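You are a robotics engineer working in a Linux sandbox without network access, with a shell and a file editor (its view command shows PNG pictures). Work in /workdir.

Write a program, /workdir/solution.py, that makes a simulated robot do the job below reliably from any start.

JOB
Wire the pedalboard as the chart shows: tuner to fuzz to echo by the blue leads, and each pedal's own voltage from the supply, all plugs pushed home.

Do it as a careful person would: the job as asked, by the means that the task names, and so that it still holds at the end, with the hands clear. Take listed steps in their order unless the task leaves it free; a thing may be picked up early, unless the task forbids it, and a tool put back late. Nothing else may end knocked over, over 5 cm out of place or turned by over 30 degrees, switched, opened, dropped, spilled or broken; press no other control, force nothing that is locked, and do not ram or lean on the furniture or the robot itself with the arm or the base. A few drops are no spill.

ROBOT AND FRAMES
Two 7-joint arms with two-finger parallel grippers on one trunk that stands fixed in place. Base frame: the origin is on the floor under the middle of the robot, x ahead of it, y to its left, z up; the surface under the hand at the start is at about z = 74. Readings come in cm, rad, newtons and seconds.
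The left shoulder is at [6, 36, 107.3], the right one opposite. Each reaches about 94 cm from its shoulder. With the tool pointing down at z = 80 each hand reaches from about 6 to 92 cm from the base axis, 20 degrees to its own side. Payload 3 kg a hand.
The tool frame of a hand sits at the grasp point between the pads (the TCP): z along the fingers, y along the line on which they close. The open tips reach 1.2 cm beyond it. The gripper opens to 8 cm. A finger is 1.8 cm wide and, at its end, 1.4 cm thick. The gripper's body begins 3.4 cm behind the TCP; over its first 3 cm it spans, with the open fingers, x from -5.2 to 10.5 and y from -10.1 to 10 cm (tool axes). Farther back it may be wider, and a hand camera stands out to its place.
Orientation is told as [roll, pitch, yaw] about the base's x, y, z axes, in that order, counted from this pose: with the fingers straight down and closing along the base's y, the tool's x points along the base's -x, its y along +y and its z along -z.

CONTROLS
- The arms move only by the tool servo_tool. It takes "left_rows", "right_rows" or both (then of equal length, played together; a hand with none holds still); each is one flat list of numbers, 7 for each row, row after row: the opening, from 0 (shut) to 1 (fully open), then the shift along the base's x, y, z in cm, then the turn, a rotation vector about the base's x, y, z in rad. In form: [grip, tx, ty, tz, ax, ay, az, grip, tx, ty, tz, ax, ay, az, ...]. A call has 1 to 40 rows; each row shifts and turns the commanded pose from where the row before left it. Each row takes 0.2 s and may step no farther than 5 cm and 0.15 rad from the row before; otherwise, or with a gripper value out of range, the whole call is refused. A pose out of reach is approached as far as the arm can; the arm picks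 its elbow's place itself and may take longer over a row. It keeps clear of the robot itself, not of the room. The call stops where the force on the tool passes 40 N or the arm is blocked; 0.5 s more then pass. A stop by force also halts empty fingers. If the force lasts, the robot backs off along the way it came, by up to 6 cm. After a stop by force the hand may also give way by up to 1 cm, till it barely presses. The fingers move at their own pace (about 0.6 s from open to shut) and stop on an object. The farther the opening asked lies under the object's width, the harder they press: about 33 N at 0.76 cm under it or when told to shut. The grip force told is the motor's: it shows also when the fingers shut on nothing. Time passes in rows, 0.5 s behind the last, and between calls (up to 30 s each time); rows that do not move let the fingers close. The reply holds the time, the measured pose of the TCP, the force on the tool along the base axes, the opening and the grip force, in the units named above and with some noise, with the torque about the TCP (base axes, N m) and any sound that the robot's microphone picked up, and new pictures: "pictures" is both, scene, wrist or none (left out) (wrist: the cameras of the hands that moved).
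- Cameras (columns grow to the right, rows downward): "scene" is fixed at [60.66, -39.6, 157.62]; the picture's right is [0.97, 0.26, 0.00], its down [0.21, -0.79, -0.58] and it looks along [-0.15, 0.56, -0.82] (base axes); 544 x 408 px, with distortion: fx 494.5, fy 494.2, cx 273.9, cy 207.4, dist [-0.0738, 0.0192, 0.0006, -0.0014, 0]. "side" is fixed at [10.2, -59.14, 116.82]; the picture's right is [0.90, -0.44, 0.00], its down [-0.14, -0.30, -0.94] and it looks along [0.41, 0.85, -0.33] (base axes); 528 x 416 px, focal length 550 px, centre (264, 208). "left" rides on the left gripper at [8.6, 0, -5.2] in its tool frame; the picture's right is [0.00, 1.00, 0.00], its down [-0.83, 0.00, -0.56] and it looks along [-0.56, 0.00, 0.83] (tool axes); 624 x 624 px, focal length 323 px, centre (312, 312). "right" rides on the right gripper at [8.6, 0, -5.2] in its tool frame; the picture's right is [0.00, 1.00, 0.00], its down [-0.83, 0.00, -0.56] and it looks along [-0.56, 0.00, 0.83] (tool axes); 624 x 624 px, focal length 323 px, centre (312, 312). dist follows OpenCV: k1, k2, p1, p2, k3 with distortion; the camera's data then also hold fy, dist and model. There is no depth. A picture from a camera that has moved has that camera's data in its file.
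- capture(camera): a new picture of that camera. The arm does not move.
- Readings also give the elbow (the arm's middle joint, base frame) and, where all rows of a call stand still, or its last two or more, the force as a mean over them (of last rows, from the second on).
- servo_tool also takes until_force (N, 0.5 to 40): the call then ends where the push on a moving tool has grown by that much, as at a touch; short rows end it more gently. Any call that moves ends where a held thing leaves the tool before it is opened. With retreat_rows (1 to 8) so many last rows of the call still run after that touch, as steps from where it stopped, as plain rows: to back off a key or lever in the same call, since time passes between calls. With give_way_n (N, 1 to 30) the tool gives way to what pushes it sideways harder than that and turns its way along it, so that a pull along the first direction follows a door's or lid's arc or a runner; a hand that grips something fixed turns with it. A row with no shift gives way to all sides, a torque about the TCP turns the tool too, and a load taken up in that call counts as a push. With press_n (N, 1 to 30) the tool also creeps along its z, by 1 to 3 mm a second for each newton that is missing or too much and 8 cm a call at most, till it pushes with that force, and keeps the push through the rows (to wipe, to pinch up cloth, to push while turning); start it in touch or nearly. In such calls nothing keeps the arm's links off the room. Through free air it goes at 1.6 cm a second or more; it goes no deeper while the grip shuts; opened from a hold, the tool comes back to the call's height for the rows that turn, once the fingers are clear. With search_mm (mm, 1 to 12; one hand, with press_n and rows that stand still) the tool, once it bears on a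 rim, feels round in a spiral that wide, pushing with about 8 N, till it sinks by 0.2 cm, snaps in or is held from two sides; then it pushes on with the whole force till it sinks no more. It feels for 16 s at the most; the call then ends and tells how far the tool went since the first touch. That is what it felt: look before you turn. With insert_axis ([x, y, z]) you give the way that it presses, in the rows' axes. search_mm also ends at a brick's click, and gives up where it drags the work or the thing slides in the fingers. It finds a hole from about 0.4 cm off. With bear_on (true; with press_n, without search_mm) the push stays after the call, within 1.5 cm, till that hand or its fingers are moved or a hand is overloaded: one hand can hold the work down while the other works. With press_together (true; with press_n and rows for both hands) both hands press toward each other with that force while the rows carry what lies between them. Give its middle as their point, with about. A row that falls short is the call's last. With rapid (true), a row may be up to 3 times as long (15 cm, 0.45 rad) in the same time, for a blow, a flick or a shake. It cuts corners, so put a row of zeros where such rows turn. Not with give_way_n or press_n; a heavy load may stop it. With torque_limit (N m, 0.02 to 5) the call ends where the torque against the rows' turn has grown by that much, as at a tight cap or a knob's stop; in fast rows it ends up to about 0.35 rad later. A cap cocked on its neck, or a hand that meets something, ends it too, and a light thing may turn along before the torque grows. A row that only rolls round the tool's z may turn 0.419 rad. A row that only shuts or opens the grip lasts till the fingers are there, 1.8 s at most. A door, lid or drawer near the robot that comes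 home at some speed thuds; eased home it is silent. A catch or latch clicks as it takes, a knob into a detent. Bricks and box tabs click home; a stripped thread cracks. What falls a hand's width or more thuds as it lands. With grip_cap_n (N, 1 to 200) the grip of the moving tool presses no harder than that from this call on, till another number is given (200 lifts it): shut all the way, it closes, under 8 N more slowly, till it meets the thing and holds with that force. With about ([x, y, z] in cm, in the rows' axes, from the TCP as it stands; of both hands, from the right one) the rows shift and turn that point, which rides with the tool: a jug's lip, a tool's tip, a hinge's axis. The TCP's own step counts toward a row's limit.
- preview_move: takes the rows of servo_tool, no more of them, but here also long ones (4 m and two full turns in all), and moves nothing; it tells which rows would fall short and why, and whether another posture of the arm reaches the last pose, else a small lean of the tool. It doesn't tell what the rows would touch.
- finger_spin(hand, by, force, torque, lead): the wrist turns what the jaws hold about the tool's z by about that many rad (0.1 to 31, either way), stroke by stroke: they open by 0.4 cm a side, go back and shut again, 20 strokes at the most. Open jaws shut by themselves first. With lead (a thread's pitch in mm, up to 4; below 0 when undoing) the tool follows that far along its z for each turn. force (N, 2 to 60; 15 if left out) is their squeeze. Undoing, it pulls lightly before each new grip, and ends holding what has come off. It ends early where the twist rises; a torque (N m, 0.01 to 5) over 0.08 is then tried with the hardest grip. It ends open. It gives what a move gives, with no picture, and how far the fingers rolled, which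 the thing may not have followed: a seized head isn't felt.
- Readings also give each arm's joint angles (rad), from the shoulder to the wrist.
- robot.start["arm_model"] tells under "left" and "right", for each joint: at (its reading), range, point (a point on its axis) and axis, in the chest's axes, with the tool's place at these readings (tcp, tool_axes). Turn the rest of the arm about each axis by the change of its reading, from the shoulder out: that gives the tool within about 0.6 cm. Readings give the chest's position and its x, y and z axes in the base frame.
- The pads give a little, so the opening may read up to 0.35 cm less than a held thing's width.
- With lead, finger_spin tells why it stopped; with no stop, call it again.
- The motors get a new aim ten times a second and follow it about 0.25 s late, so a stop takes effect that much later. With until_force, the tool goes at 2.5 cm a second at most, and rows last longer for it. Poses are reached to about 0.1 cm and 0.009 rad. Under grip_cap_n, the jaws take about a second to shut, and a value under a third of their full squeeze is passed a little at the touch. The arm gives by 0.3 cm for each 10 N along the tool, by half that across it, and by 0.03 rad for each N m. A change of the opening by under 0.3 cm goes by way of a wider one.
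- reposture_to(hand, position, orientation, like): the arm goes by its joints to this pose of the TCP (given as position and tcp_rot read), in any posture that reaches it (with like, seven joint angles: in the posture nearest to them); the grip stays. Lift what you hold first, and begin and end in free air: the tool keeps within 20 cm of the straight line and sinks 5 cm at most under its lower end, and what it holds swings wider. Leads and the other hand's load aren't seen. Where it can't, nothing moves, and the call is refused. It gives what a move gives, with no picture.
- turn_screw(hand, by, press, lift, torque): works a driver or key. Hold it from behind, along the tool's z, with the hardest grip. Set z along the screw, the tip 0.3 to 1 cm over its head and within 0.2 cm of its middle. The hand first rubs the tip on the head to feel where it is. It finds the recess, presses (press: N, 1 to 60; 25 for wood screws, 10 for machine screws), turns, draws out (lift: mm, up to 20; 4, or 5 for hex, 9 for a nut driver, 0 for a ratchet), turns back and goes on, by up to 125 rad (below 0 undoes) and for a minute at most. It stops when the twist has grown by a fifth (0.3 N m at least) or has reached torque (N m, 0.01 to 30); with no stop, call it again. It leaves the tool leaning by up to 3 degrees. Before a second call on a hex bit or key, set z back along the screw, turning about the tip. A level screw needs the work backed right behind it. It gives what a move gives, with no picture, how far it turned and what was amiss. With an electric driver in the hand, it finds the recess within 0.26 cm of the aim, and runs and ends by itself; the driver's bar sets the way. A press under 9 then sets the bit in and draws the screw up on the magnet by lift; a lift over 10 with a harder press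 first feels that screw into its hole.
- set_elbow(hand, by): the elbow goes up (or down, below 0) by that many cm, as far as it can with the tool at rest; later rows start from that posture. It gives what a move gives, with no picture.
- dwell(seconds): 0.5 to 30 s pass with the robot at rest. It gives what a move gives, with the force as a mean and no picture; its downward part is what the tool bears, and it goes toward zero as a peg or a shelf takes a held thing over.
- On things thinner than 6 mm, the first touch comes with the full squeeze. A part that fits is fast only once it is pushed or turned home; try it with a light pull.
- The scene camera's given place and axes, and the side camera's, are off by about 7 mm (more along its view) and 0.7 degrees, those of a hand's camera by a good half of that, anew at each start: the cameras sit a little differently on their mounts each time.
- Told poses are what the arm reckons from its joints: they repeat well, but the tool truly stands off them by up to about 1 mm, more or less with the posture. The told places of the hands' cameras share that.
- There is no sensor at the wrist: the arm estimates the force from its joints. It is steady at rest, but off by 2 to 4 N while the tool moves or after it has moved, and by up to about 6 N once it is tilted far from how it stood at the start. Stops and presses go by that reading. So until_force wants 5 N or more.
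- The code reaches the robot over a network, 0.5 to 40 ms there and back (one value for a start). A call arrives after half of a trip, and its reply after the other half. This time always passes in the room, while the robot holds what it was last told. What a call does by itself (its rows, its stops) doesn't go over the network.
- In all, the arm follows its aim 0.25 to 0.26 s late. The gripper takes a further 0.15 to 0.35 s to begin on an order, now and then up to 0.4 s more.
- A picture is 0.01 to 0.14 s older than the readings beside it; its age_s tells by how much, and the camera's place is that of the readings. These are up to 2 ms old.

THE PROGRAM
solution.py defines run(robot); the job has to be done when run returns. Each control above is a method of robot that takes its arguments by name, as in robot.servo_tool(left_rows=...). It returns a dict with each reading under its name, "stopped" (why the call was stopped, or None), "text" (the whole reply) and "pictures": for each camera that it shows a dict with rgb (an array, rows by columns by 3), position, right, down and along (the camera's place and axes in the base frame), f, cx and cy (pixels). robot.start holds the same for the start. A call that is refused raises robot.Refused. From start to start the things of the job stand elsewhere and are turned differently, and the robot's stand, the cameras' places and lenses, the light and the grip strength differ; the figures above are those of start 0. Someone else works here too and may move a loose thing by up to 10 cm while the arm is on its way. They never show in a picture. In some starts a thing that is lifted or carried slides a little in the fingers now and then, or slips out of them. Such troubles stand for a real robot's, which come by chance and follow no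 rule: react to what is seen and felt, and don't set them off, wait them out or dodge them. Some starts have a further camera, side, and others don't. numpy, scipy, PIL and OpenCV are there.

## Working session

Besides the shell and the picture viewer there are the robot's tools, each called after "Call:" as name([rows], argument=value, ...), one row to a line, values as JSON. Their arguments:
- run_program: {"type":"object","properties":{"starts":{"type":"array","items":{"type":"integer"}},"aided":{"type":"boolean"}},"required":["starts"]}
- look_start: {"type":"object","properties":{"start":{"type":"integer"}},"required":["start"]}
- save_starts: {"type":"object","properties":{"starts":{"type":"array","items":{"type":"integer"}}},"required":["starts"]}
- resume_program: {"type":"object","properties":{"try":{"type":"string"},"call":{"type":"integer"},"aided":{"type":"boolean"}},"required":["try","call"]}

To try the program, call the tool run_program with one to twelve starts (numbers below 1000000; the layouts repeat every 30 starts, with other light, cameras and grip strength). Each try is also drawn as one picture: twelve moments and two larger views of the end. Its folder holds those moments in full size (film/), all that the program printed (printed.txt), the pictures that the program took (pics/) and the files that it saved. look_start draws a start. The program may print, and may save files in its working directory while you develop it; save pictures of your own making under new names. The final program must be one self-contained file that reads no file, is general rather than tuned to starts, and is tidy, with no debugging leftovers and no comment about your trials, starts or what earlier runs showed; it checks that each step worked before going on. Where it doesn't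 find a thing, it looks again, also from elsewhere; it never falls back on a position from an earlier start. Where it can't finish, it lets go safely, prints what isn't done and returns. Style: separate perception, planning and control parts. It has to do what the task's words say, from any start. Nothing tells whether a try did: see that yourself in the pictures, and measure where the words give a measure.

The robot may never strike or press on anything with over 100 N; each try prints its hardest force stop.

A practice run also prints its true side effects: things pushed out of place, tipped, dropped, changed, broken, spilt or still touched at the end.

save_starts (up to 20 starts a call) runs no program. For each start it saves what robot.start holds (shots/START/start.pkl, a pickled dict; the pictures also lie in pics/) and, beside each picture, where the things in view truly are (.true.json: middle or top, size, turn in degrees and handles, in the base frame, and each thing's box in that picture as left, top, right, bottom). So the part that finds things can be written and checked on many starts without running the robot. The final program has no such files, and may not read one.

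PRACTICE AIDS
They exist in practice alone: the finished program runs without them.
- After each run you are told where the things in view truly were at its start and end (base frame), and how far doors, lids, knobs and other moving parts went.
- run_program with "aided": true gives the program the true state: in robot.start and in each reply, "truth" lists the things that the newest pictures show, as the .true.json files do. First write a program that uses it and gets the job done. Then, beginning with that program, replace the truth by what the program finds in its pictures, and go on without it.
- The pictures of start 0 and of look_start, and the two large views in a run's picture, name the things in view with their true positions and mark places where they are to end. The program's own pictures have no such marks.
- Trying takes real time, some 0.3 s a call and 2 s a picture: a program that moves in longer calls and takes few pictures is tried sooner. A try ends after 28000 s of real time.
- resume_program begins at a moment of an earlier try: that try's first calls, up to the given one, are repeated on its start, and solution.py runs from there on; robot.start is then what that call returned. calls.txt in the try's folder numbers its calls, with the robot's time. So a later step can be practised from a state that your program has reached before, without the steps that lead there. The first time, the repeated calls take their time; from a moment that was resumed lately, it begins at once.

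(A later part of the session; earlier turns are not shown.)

View /workdir/tmp/a.png

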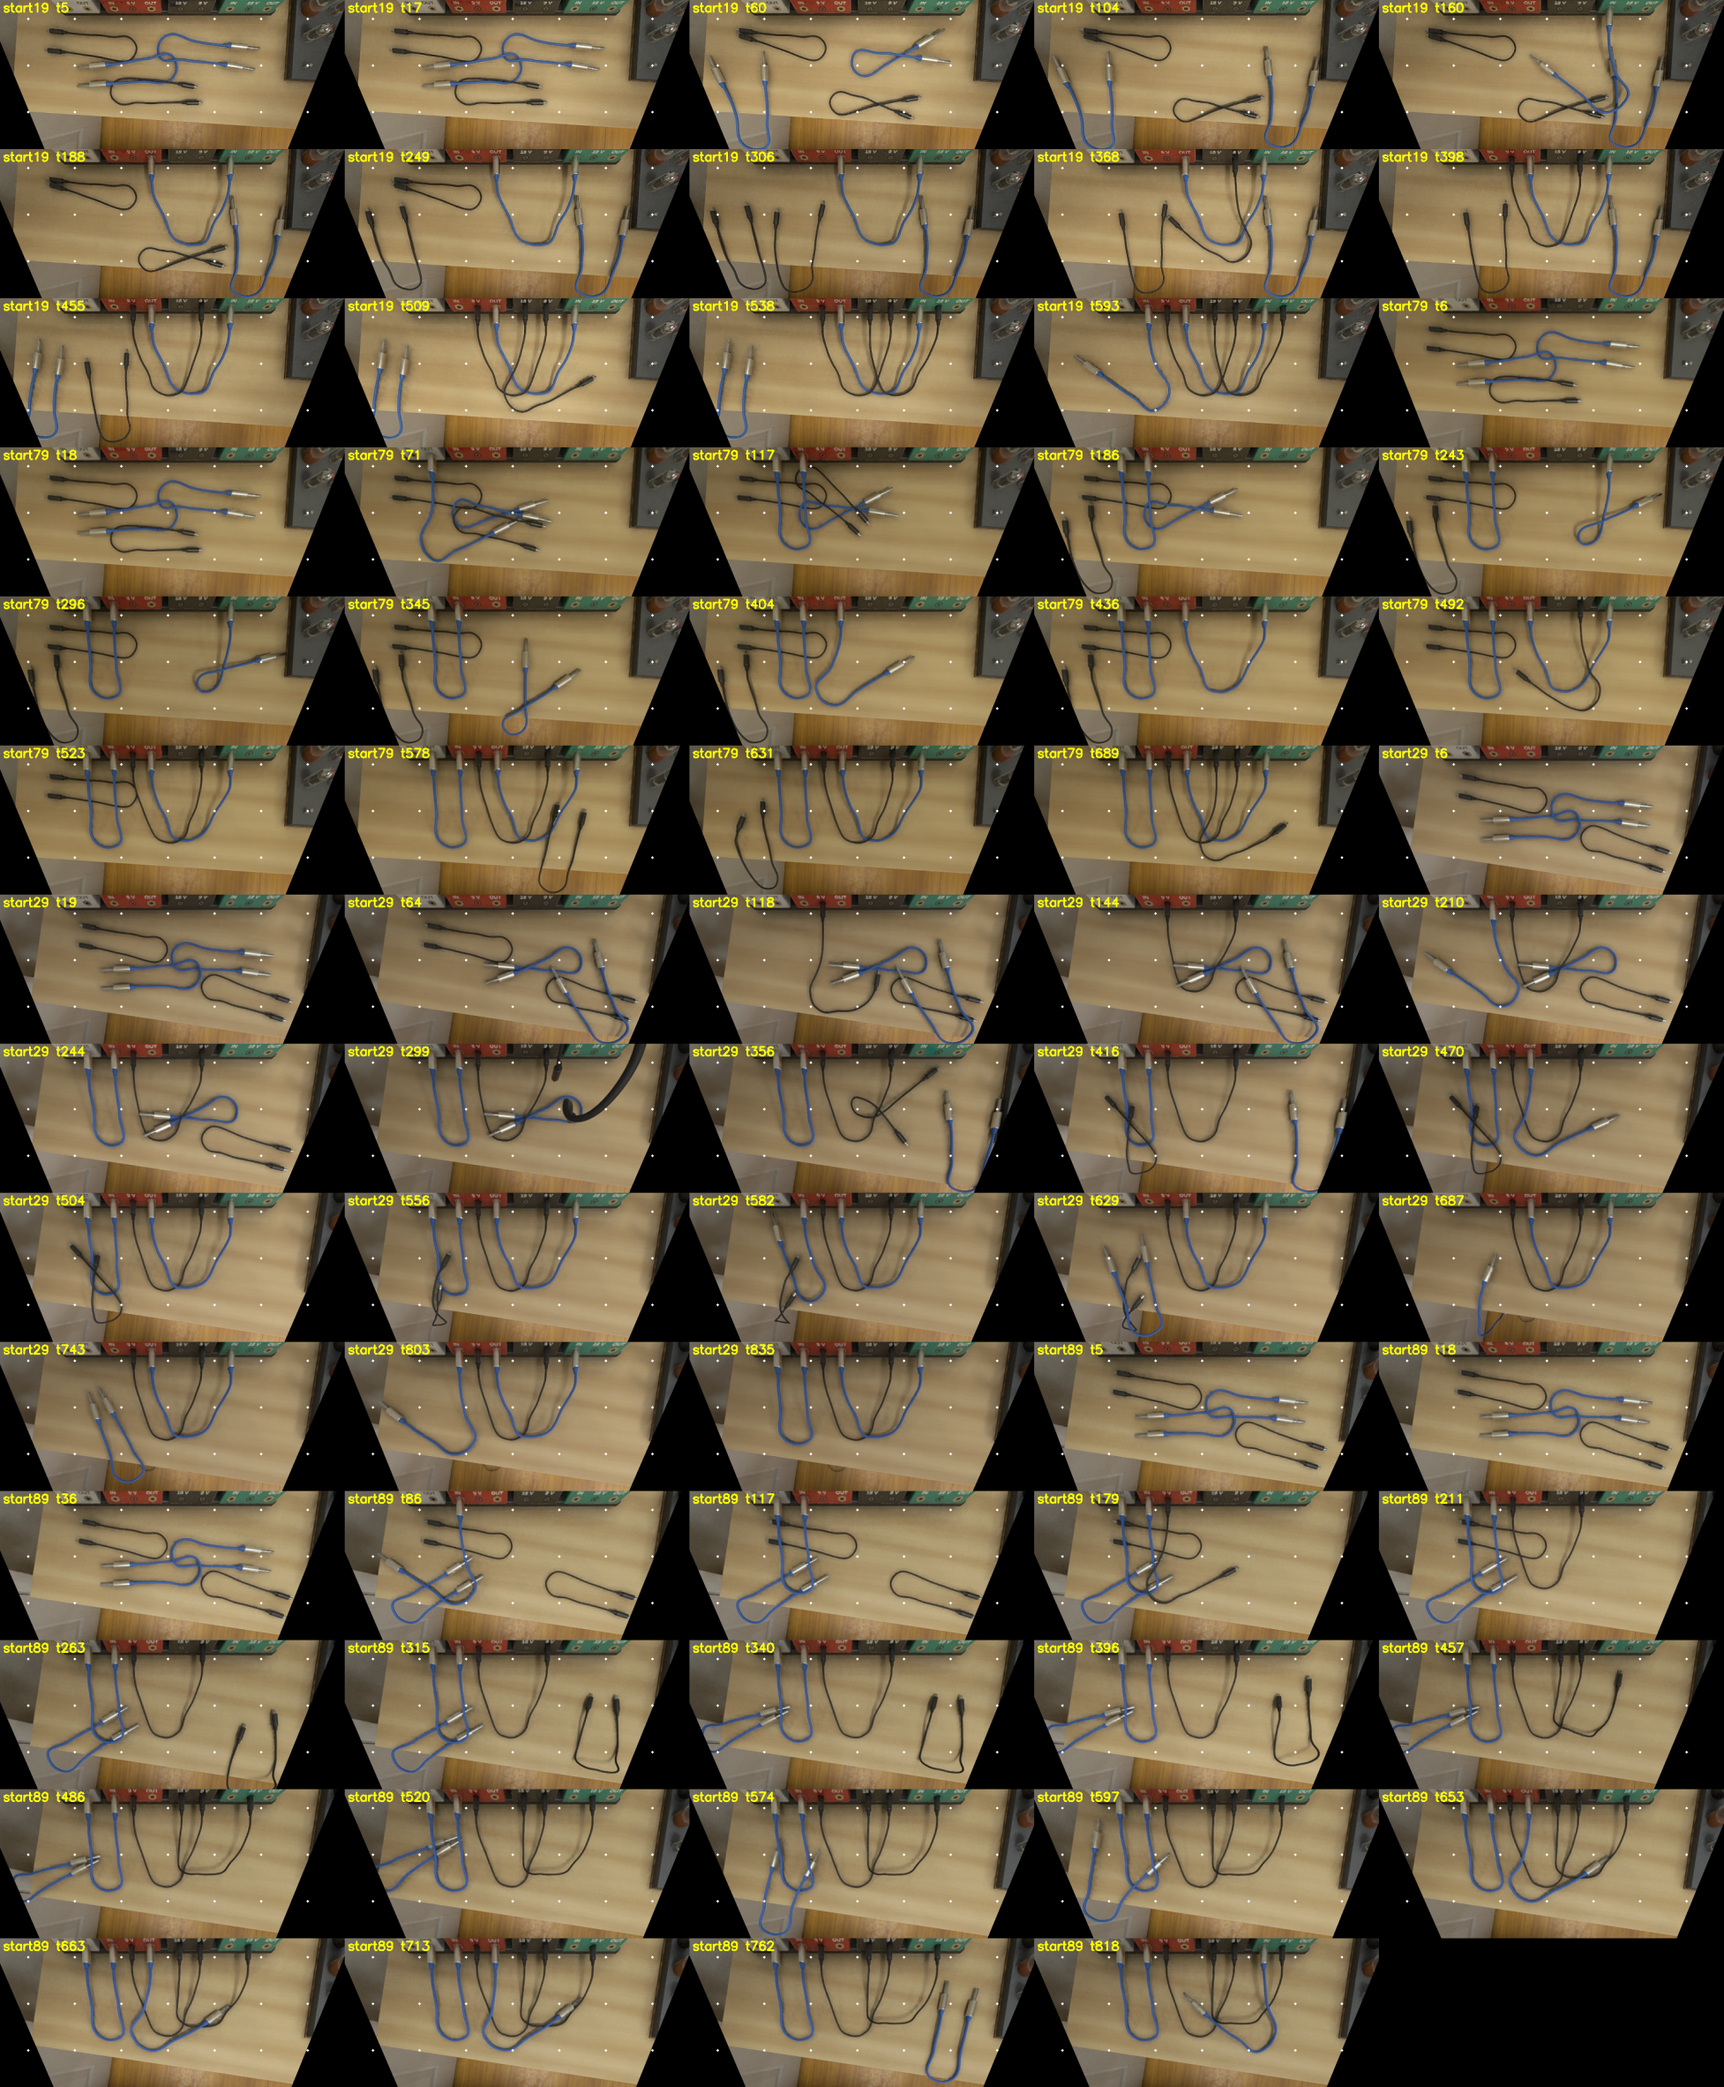

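```bash
cd /workdir && wc -l src/*.py && cat src/a_facts.py src/c_table.py
```

```text
   149 src/a_facts.py
   167 src/b_board.py
   402 src/c_table.py
   118 src/d_outline.py
    87 src/e_kinematics.py
   246 src/f_grasp.py
   138 src/f_moves.py
   348 src/f_outlook.py
   110 src/g_arm.py
   554 src/h_job.py
  2319 total
"""Wire the pedalboard: two blue patch leads and two black power leads.

Lengths are in cm and angles in rad, in the robot's base frame unless said otherwise.
"""
from collections import Counter, namedtuple
from contextlib import contextmanager, suppress
from dataclasses import dataclass, replace
from functools import cache, cached_property
from itertools import product

import cv2
import numpy as np
from scipy.optimize import least_squares
from scipy.spatial import cKDTree
from scipy.spatial.transform import Rotation

# ======================================================================================
# What is known beforehand: the chart and the sizes of the things and of the hand
# ======================================================================================

TABLE = 74.0
UP, STILL = np.array([0.0, 0.0, 1.0]), np.zeros(3)


@dataclass(frozen=True)
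class Fall:
    """How a lead that hangs by one plug comes down on the table. Its cord pushes the lower plug ahead."""
    hand_out: float       # the hand ends so far from the board,
    bow: float            # on a way that bows outward by so much;
    plug_out: float       # the lower plug then lies so far from the board,
    drift: float          # and so far to the side of where it hung
    spread: float         # half the width that the lead may take up


@dataclass(frozen=True)
class Kind:
    """A type of lead. Places along the plug count from its middle toward its tip."""
    name: str
    boot: float           # where the cord enters the boot
    body: tuple           # rear and front end of the body
    tip: float
    radius: float         # of the body
    shaft_radius: float
    cord_radius: float
    hold: float           # where the fingers take the body
    seated: float         # how far its middle stays outside the socket
    push: float           # the force that surely sends it home
    fall: Fall


PATCH = Kind("blue", -3.75, (-2.8, 0.7), 3.7, 0.7, 0.32, 0.275, -1.25, 0.55, 19.0, Fall(11.0, 0.0, 11.3, 4.8, 6.3))
POWER = Kind("black", -2.28, (-1.27, 1.3), 2.2, 0.525, 0.275, 0.19, -0.45, 1.2, 15.0, Fall(19.5, 3.0, 13.5, 1.6, 4.2))
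CORD_LENGTH = 33.0


@dataclass(frozen=True)
class Socket:
    name: str
    kind: Kind
    side: float           # to the left of the board's middle


SOCKETS = {socket.name: socket for socket in (
    Socket("tuner in", PATCH, 19.2), Socket("tuner out", PATCH, 15.6),
    Socket("fuzz in", PATCH, 10.4), Socket("fuzz 9 V", POWER, 6.8), Socket("fuzz out", PATCH, 3.2),
    Socket("supply 18 V", POWER, -2.4), Socket("supply 9 V", POWER, -6.4),
    Socket("echo in", PATCH, -12.0), Socket("echo 18 V", POWER, -15.6), Socket("echo out", PATCH, -19.2))}

# Each wire of the chart: its left and its right socket.
CHART = [(SOCKETS[left], SOCKETS[right]) for left, right in (
    ("fuzz out", "echo in"), ("fuzz 9 V", "supply 9 V"),
    ("supply 18 V", "echo 18 V"), ("tuner out", "fuzz in"))]

SOCKET_HEIGHT = TABLE + 3.95
PEDAL_BOTTOM, PEDAL_TOP, KNOB_TOP = TABLE + 2.5, TABLE + 6.5, TABLE + 8.2
PEDAL_HALF_WIDTH, PEDAL_DEPTH = 5.4, 10.7
FUZZ_SIDE, ECHO_SIDE = 6.8, -15.6
BOARD_HALF_WIDTH, BOARD_DEPTH = 22.2, 13.0

FINGER_REACH = 1.27       # beyond the TCP
FINGER_WIDTH, FINGER_THICKNESS = 1.8, 1.43
FULL_OPENING = 8.0


def heading(angle):
    return np.array([np.cos(angle), np.sin(angle), 0.0])


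def on_table(points):
    """The places on the table that have the x and y of these."""
    return np.insert(points[..., :2], 2, TABLE, axis=-1)


def wrap(angle):
    return (angle + np.pi) % (2 * np.pi) - np.pi


@dataclass(frozen=True, eq=False)
class Pose:
    """A pose of the TCP: fingers down, facing `yaw`, their tips leaning forward by `tilt`."""
    position: np.ndarray
    yaw: float
    tilt: float = 0.0

    @cached_property
    def axes(self):
        return Rotation.from_euler("yz", [-self.tilt, self.yaw]).as_matrix() * [-1, 1, -1]

    def shifted(self, shift):
        return replace(self, position=self.position + shift)

    def at_height(self, z):
        return self.shifted((z - self.position[2]) * UP)

    def toward(self, other, share):
        return Pose(self.position + share * (other.position - self.position),
                    self.yaw + share * (other.yaw - self.yaw),
                    self.tilt + share * (other.tilt - self.tilt))


@dataclass(frozen=True, eq=False)
class Board:
    """The pedalboard: the middle of its row of sockets, and the way that plugs go in."""
    origin: np.ndarray
    yaw: float

    def point(self, side, out, z):
        """The place `side` to the left of the middle and `out` in front of the sockets."""
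        side, out, z = (part[..., None] for part in np.broadcast_arrays(side, out, z))
        return (self.origin * [1, 1, 0] + side * heading(self.yaw + np.pi / 2)
                - out * heading(self.yaw) + z * UP)

    def shift(self, side, out):
        return self.point(side, out, 0.0) - self.point(0.0, 0.0, 0.0)

    def local(self, points):
        """The side and out of these places."""
        offset = points - self.origin
        return offset @ heading(self.yaw + np.pi / 2), -offset @ heading(self.yaw)

    def mouth(self, socket):
        return self.point(socket.side, 0.0, self.origin[2])

    def moved(self, change):
        return Board(self.origin + change[:3], self.yaw + change[3])


class Trouble(Exception):
    """A step did not work; the message tells which."""
# ======================================================================================
# Perception: the table and the leads on it
# ======================================================================================

@dataclass(frozen=True, eq=False)
class Grid:
    """Cells over the table: rows along x, columns along y."""
    corner: np.ndarray
    shape: tuple
    per_cm: float

    @classmethod
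    def around(cls, points, margin, per_cm):
        low, high = points.min(0)[:2] - margin, points.max(0)[:2] + margin
        return cls(low, tuple(np.int32((high - low) * per_cm)), per_cm)

    def places(self, z):
        flat = np.moveaxis(np.indices(self.shape), 0, -1) / self.per_cm + self.corner
        return np.dstack([flat, np.full(self.shape, z)])

    def at(self, layer, points, outside=0):
        """The layer's values at these places."""
        row, column = (np.int32((points[..., k] - self.corner[k]) * self.per_cm + 0.5) for k in (0, 1))
        inside = (row >= 0) & (row < self.shape[0]) & (column >= 0) & (column < self.shape[1])
        return np.where(inside, layer[row * inside, column * inside], outside)

    def disc(self, radius):
        size = 2 * int(round(radius * self.per_cm)) + 1
        return cv2.getStructuringElement(cv2.MORPH_ELLIPSE, (size, size))

    def distance_to(self, mask):
        return cv2.distanceTransform(np.uint8(~mask), cv2.DIST_L2, 5) / self.per_cm


def tint(rgb):
    """Blue and green over red, as logarithms: alike in light and in shade."""
    logs = np.log(np.float32(rgb) + 4)
    return logs[..., [2, 1]] - logs[..., :1]


class Ground:
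    """What one view shows at the level of the table, as layers from 0 to 1 on a grid."""
    LEVEL = TABLE + 0.6

    def __init__(self, view, board, grid):
        self.view, self.grid, self.places = view, grid, grid.places(self.LEVEL)
        side, out = board.local(self.places)
        self.seen = view.shows(self.places) & ((out > 0.8) | (abs(side) > BOARD_HALF_WIDTH + 0.8))
        rgb = view.sample(view.rgb, self.places)
        middle = self.seen & (abs(side) < 30) & (out > 3) & (out < 17)
        wood = np.median(rgb[middle if middle.any() else self.seen], 0)
        rgb[~self.seen] = wood
        backdrop = cv2.medianBlur(rgb, 2 * int(2.2 * grid.per_cm) + 1)
        off_colour = (tint(backdrop) - tint(wood)) / [0.2, 0.08]
        self.wooden = (self.seen & (np.hypot(off_colour[..., 0], off_colour[..., 1]) < 1)
                       & (backdrop[..., 0] > 0.42 * wood[0]))

        rgb = cv2.GaussianBlur(np.float32(rgb), (0, 0), 0.7)
        level = np.float32(backdrop[..., 1]) + 4
        self.blue = np.clip((rgb[..., 2] - rgb[..., 0]) / level / 0.4, 0, 1)
        self.black = np.clip((0.8 - rgb.max(-1) / (backdrop.max(-1) + 1.0)) / 0.45, 0, 1) * (1 - self.blue)
        self.grey = np.clip((tint(rgb) - tint(backdrop))[..., 0] / 0.22, 0, 1) * (1 - self.blue)
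        self.solid = np.maximum.reduce([self.blue, self.grey, np.clip(2 * self.black - 0.8, 0, 1)])

    def cord(self, kind):
        return self.blue if kind is PATCH else self.black


class Room:
    """The table's front and left edge, and the other things that stand on it."""

    def __init__(self, views, board):
        self.grid = Grid.around(board.point([-48, 48, -48, 48], [-14, -14, 40, 40], 0), 0, 4)
        grounds = [Ground(view, board, self.grid) for view in views]
        seen, wooden = (np.any([getattr(ground, name) for ground in grounds], 0) for name in ("seen", "wooden"))
        places = self.grid.places(TABLE)
        x, y = places[:, 0, 0], places[0, :, 1]
        side, out = board.local(places)
        share = np.where(seen, wooden - 0.5, 0.0)
        self.front = x[np.cumsum((share * (abs(side) < 20) * (out > 2)).sum(1)).argmin()]
        self.left = y[np.cumsum((share * (side > 0) * (out > 2))[x > self.front].sum(0)).argmax()]
        other = ~wooden & (self.to_edge(places) > 1.0) & (abs(side) > BOARD_HALF_WIDTH + np.where(out > 3, -3, 3))
        other &= seen | (side < 0)
        other = cv2.morphologyEx(np.uint8(other), cv2.MORPH_OPEN, self.grid.disc(1.5))
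        self.tall = cv2.morphologyEx(other, cv2.MORPH_CLOSE, self.grid.disc(4.0)) > 0
        self.tall_distance = self.grid.distance_to(self.tall)

    def to_edge(self, points):
        return np.minimum(points[..., 0] - self.front, self.left - points[..., 1])

    def to_tall(self, points):
        return self.grid.at(self.tall_distance, points)


@dataclass(frozen=True, eq=False)
class Plug:
    """A plug that lies level."""
    kind: Kind
    middle: np.ndarray
    yaw: float
    quality: float = 1.0

    def point(self, along):
        return self.middle + np.asarray(along)[..., None] * heading(self.yaw)

    def gap(self, points):
        """How far these places lie outside the plug, as seen from above."""
        kind, offset = self.kind, points - self.middle
        along, across = offset @ heading(self.yaw), abs(offset @ heading(self.yaw + np.pi / 2))
        return np.minimum(np.maximum.reduce([across - kind.radius, kind.body[0] - along, along - kind.body[1]]),
                          np.maximum.reduce([across - kind.shaft_radius, kind.boot - along, along - kind.tip]))

    def overlaps(self, other):
        return self.gap(other.middle) < 0.3

    def same_as(self, other, within=1.5):
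        return (self.kind is other.kind and np.linalg.norm((self.middle - other.middle)[:2]) < within
                and abs(wrap(self.yaw - other.yaw)) < 0.5)


def strip(start, end, offsets):
    return np.array(list(product(np.arange(start, end + 0.01, 0.2), offsets)))


# How a plug looks from above: a layer, its weight, and the places (along, across) to average it over.
LOOKS = {
    PATCH: [("blue", 0.2, strip(-4.9, -3.7, [0])), ("blue", 0.3, strip(-3.35, -2.95, [-0.3, 0, 0.3])),
            ("grey", 0.3, strip(-2.4, 0.4, [-0.55, 0, 0.55])), ("grey", 0.2, strip(1.0, 3.4, [-0.15, 0.15])),
            ("blue", -0.3, strip(-2.5, -1.7, [-0.3, 0.3])), ("solid", -0.3, strip(-2.4, 0.4, [-1.05, 1.05])),
            ("solid", -0.3, strip(1.3, 3.5, [-0.7, 0.7]))],
    POWER: [("black", 0.2, strip(-3.6, -1.4, [0])), ("black", 0.45, strip(-1.1, 1.1, [-0.38, 0, 0.38])),
            ("grey", 0.25, strip(-1.1, 1.1, [-0.4, 0.4])), ("grey", 0.1, strip(1.5, 1.9, [0])),
            ("black", -0.3, strip(-1.1, 1.1, [-0.9, 0.9])), ("black", -0.3, strip(-3.5, -2.3, [-0.55, 0.55])),
            ("black", -0.45, strip(1.8, 3.2, [-0.3, 0, 0.3]))],
}
LIKELY_PLUG, CLEAR_PLUG = 0.58, 0.72
CLEAR_LEAD, MOST_FLAWS = 0.6, 12.0
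CORD_STEP = 0.6


def plug_quality(ground, kind, middles, yaws):
    """How well plugs at these middles (n, 2) and yaws (n) match the picture."""
    ahead = np.stack([np.cos(yaws), np.sin(yaws)], -1)[:, None]
    left = ahead[..., ::-1] * [-1, 1]
    return sum(weight * ground.grid.at(getattr(ground, layer), middles[:, None] + places[:, :1] * ahead
                                       + places[:, 1:] * left).mean(-1)
               for layer, weight, places in LOOKS[kind])


def refine_plug(ground, kind, middle, yaw):
    near = np.r_[middle[:2], yaw] + list(product(*[np.arange(-0.3, 0.31, 0.1)] * 2, np.arange(-0.1, 0.11, 0.025)))
    quality = plug_quality(ground, kind, near[:, :2], near[:, 2])
    x, y, yaw = near[quality > quality.max() - 0.02].mean(0)
    return Plug(kind, np.array([x, y, TABLE + kind.radius]), wrap(yaw), quality.max())


def find_plugs(ground, room, kind, least):
    """What looks like a plug of this kind on the table, the clearest first; both ways round where in doubt."""
    anchor = -3.15 if kind is PATCH else 0.0
    thick = cv2.blur(ground.cord(kind), (7, 7)) > 0.72
    seeds = ground.places[::2, ::2, :2][thick[::2, ::2]]
    seeds = seeds[(room.to_edge(seeds) > -1.0) & (room.to_tall(seeds) > 0.5)]
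    yaws = np.tile(np.radians(np.arange(0, 360, 10)), len(seeds))
    anchors = np.repeat(seeds, 36, 0)
    middles = anchors - anchor * np.c_[np.cos(yaws), np.sin(yaws)]
    quality = plug_quality(ground, kind, middles, yaws)
    found = []
    while len(quality) and quality.max() > least - 0.12:
        best = quality.argmax()
        found.append(refine_plug(ground, kind, middles[best], yaws[best]))
        quality[(found[-1].gap(np.c_[anchors, 0 * yaws]) < 0.3) | (np.hypot(*(anchors - anchors[best]).T) < 0.3)] = -1
    found.sort(key=lambda plug: -plug.quality)
    plugs = []
    for k, plug in enumerate(found[:8]):
        if plug.quality > least and room.to_edge(plug.middle) > 0 and not any(map(plug.overlaps, found[:k])):
            flipped = refine_plug(ground, kind, plug.middle, plug.yaw + np.pi)
            plugs += [plug, flipped] if kind is POWER and flipped.quality > plug.quality - 0.16 else [plug]
    return plugs


# A way that a cord may run, and by how much it is better than the best one that turns the other way round.
Way = namedtuple("Way", "flaws cord margin")


def follow_cord(ground, plug, ends):
    """Follow the cord from a plug. Returns the best Way to each of the plugs `ends`, and under None to an open end."""
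    step, turns, width = CORD_STEP, np.linspace(-0.39, 0.39, 13), 250
    along_cord = cv2.GaussianBlur(ground.cord(plug.kind), (0, 0), 0.08 * ground.grid.per_cm)
    support = np.maximum.reduce([np.minimum(1.15 * along_cord, 1), 0.65 * ground.blue, 0.45 * ~ground.seen])
    ways, start = plug.point([[plug.kind.boot]])[..., :2], plug.yaw + np.pi
    angles, bends, flaws = np.array([start]), np.zeros(1), np.zeros(1)
    found = {end: [(np.inf, None)] * 2 for end in (*ends, None)}
    for length in np.arange(step, CORD_LENGTH + 5, step):
        parent, turn = np.repeat(np.arange(len(ways)), len(turns)), np.tile(turns, len(ways))
        angles = angles[parent] + turn
        heads = ways[parent, -1] + step * np.c_[np.cos(angles), np.sin(angles)]
        flaws = (flaws[parent] + step * (1 - ground.grid.at(support, heads, 0.45))
                 + 2.0 * (turn - bends[parent]) ** 2 + 0.7 * turn ** 2)
        order = flaws.argsort()
        cells = np.int64(np.c_[heads[order] / 0.2, angles[order] / 0.15]) @ [1 << 32, 1 << 16, 1]
        keep = order[np.sort(np.unique(cells, return_index=True)[1])[:width]]
        ways = np.concatenate([ways[parent[keep]], heads[keep, None]], 1)
        angles, bends, flaws = angles[keep], turn[keep], flaws[keep]
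        totals = {end: (flaws + 2 * np.hypot(*(ways[:, -1] - end.point(end.kind.boot)[:2]).T)
                        + 4 * (1 - np.cos(angles - end.yaw)) + max(abs(length - CORD_LENGTH) - 2, 0)) for end in ends}
        if abs(length + step - CORD_LENGTH) < step / 2:
            totals[None] = flaws
        for (end, total), leftward in product(totals.items(), (False, True)):
            total = np.where((angles > start) == leftward, total, np.inf)
            if total.min() < found[end][leftward][0]:
                found[end][leftward] = total.min(), ways[total.argmin()]
    ranked = {end: sorted(pair, key=lambda way: way[0]) for end, pair in found.items()}
    return {end: Way(*best, other[0] - best[0]) for end, (best, other) in ranked.items()}


@dataclass(frozen=True, eq=False)
class Lead:
    """A lead as seen: its loose plugs, and its cord from the first of them on."""
    plugs: tuple
    cord: np.ndarray
    flaws: float = 0.0
    margin: float = np.inf

    @property
    def kind(self):
        return self.plugs[0].kind

    @property
    def whole(self):
        """Whether all of its cord has been followed."""
        return len(self.plugs) == 2 or self.flaws < 0.4 * MOST_FLAWS

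    @property
    def sure(self):
        """Whether this is beyond doubt a lead."""
        return self.plugs[0].quality > CLEAR_PLUG or len(self.plugs) == 2 and self.flaws < MOST_FLAWS / 2

    @property
    def clearness(self):
        return min(plug.quality for plug in self.plugs) - 0.01 * self.flaws - 0.2 * (len(self.plugs) < 2)

    def repeats(self, other):
        """Whether this is another sight of that lead, or of a part of it."""
        return (any(plug.overlaps(known) for plug, known in product(self.plugs, other.plugs))
                or len(self.plugs) < 2 and np.median(other.gap(self.cord)) < 0.3)

    @cached_property
    def turning(self):
        """How far the cord turns to the left."""
        steps = np.diff(self.cord, axis=0)
        return wrap(np.diff(np.arctan2(steps[:, 1], steps[:, 0]))).sum()

    @cached_property
    def doubt(self):
        """The chance that the cord turns the other way: it may be misread where it is hidden or crosses itself."""
        return max(np.interp(self.margin, [0.0, 0.6], [0.5, 0.0]), 0.0 if self.whole else 0.25,
                   np.interp(abs(self.turning), [0.5, 2.0, 3.5, 5.5], [0.5, 0.0, 0.0, 0.5]))

    def bend(self, plug):
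        """1 if the cord bends round to the left of this plug, -1 if to the right."""
        return -1 if (self.turning > 0) == (plug is self.plugs[0]) else 1

    @cached_property
    def apex(self):
        """The middle of the cord's bend, facing the plugs."""
        place = self.cord[len(self.cord) // 2]
        x, y = self.cord[[0, -1]].mean(0) - place
        return Pose(on_table(place), np.arctan2(y, x))

    @cached_property
    def spine(self):
        """Places close together along its middle line."""
        plugs = [plug.point(np.arange(self.kind.boot, self.kind.body[1], 0.15))[:, :2] for plug in self.plugs]
        return np.concatenate([*np.linspace(self.cord[:-1], self.cord[1:], 4, endpoint=False), *plugs, self.cord[-1:]])

    @cached_property
    def tree(self):
        return cKDTree(self.spine)

    def dragged(self, place, shift, swing):
        """The lead after its cord has been dragged from this place, and its nearer end has been swung round it.

        The farther a part, the more it stays behind.
        """
        away = CORD_STEP * (np.arange(len(self.cord)) - np.linalg.norm(self.cord - place[:2], axis=1).argmin())
        along = heading(self.apex.yaw) * (shift @ heading(self.apex.yaw))
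        shifts = (np.outer(np.interp(abs(away), [18.0, 24.0], [1.0, 0.0]), along)
                  + np.outer(np.interp(abs(away), [7.0, 24.0], [1.0, 0.0]), shift - along))
        swings = swing * (away * away.sum() <= 0)
        turns = Rotation.from_rotvec(np.outer(swings, UP))
        plugs = (replace(plug, middle=place + turns[end].apply(plug.middle - place) + shifts[end],
                         yaw=plug.yaw + swings[end]) for plug, end in zip(self.plugs, (0, -1)))
        cord = place + turns.apply(on_table(self.cord) - place) + shifts
        return replace(self, plugs=tuple(plugs), cord=cord[:, :2])

    def gap(self, points):
        """How far these places lie outside the lead, as seen from above."""
        points = on_table(points)
        return np.minimum.reduce([self.tree.query(points[..., :2])[0] - self.kind.cord_radius,
                                  *(plug.gap(points) for plug in self.plugs)])


def seated_plug(board, socket):
    """A plug that is home in this socket."""
    return Plug(socket.kind, board.point(socket.side, socket.kind.seated, board.origin[2]), board.yaw)


def find_loose_leads(ground, plugs, count):
    """Pair plugs of one kind, of which `count` leads are loose, by their cords.

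    A plug without a partner stands for a lead if it or its cord is clear; the last two such belong together.
    """
    ways = {plug: follow_cord(ground, plug, plugs) for plug in plugs}
    links = sorted(((first, second) for first, second in product(plugs, plugs) if not first.overlaps(second)),
                   key=lambda link: ways[link[0]][link[1]].flaws - 10 * (link[0].quality + link[1].quality))
    leads, left = [], list(plugs)
    for first, second in links:
        way, lenience = ways[first][second], 2.0 if min(first.quality, second.quality) > CLEAR_PLUG + 0.08 else 1.0
        if way.flaws < lenience * MOST_FLAWS and first in left and second in left:
            leads.append(Lead((first, second), way.cord, way.flaws, min(way.margin, ways[second][first].margin)))
            left = [plug for plug in left if not (first.overlaps(plug) or second.overlaps(plug))]
    halves = []
    for plug in left:
        way = ways[plug][None]
        half = Lead((plug,), way.cord, min(way.flaws, MOST_FLAWS), way.margin)
        if not any(map(half.repeats, leads + halves)) and (plug.quality > CLEAR_PLUG or way.flaws < MOST_FLAWS / 2):
            halves.append(half)
    if len(leads) == count - 1 and len(halves) == 2:
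        first, second = halves
        if np.linalg.norm(first.cord[16] - second.cord[16]) < CORD_LENGTH - 30 * CORD_STEP:
            return leads + [Lead(first.plugs + second.plugs, np.r_[first.cord[:23], second.cord[22::-1]], MOST_FLAWS)]
    return leads + halves


def find_by_bend(ground, kind, where):
    """A lead whose plugs are not to be made out, by a bend of its cord in the mask `where`; or None."""
    layer, arc = ground.cord(kind), np.linspace(-1.4, 1.4, 15)
    apexes = ground.places[where & (layer > 0.7)]
    best, lead = 0.7, None
    for yaw, radius in product(np.radians(np.arange(0, 360, 15)), np.arange(1.4, 3.1, 0.4)):
        centres, spokes = apexes + radius * heading(yaw), np.array([-heading(yaw + turn) for turn in arc])
        on, inside = (ground.grid.at(layer, centres[:, None] + out * spokes).mean(1) for out in (radius, radius - 0.7))
        if (on - inside).max(initial=0.0) > best:
            best, lead = (on - inside).max(), (apexes[(on - inside).argmax()], yaw)
    if lead is None:
        return None
    (apex, yaw), legs, plugs = lead, [], []
    for way in (yaw + np.pi / 2, yaw - np.pi / 2):
        leg = follow_cord(ground, Plug(kind, apex - kind.boot * heading(way), way), [])[None].cord
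        legs.append(leg[:int(CORD_LENGTH / 2 / CORD_STEP) + 1])
        end = np.arctan2(*(legs[-1][-1] - legs[-1][-4])[::-1])
        plugs.append(Plug(kind, on_table(legs[-1][-1]) - kind.boot * heading(end), end, quality=0.0))
    return Lead(tuple(plugs), np.r_[legs[0][::-1], legs[1][1:]])


def distinct_leads(leads, kinds):
    """Of several sights of the leads, the first of each; `kinds` counts how many leads there are."""
    distinct = []
    for lead in leads:
        alike = [other for other in distinct if other.kind is lead.kind]
        if len(alike) < kinds[lead.kind] and not any(map(lead.repeats, alike)):
            distinct.append(lead)
    return distinct


def find_other_end(ground, plugs, seated, strangers):
    """The lead that hangs on the plug `seated`, or None if its loose plug is not among `plugs`.

    `strangers` are the plugs of the other loose lead of this kind as last seen; None if there is no such lead.
    """
    kind = seated.kind
    boot = ground.view.cast(seated.point(kind.boot), ground.LEVEL)
    anchor = replace(seated, middle=boot - kind.boot * heading(seated.yaw))
    ways = {plug: follow_cord(ground, plug, plugs + [anchor]) for plug in plugs}

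    def other_lead(own):
        """How badly the plugs but this one make up the other loose lead."""
        rest = [plug for plug in plugs if not (own and own.overlaps(plug))]
        if strangers is None or strangers and all(any(map(old.same_as, rest)) for old in strangers):
            return 0.0
        return min([MOST_FLAWS] + [ways[first][second].flaws for first, second in product(rest, rest)
                                   if not first.overlaps(second)])

    def doubt(own):
        flaws = other_lead(own)
        if own is None:
            return flaws + MOST_FLAWS + (3.0 if strangers is None else -3.0)
        nearest = min([np.linalg.norm(own.middle - plug.middle) for plug in strangers or []], default=np.inf)
        return (flaws + min(ways[own][anchor].flaws, MOST_FLAWS) + np.interp(nearest, [1.0, 4.0], [8.0, 0.0])
                + 25 * max(CLEAR_PLUG - own.quality, 0) - own.quality
                - 5.0 * (flaws < MOST_FLAWS / 2 and strangers is not None))

    plug = min([*plugs, None], key=doubt)
    return plug and Lead((plug,), ways[plug][anchor].cord)


def lies_under(ground, lead, other):
    """Whether `other`, a lead of the other colour, lies on `lead` somewhere."""
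    blue, black = (lead, other) if lead.kind is PATCH else (other, lead)
    crossing = black.spine[blue.gap(black.spine) < -0.1]
    hidden = ground.grid.at(cv2.dilate(ground.black, np.ones((3, 3))), crossing) < 0.5
    return len(crossing) > 1 and (hidden.mean() > 0.15 if lead is black else hidden.mean() < 0.3)
```

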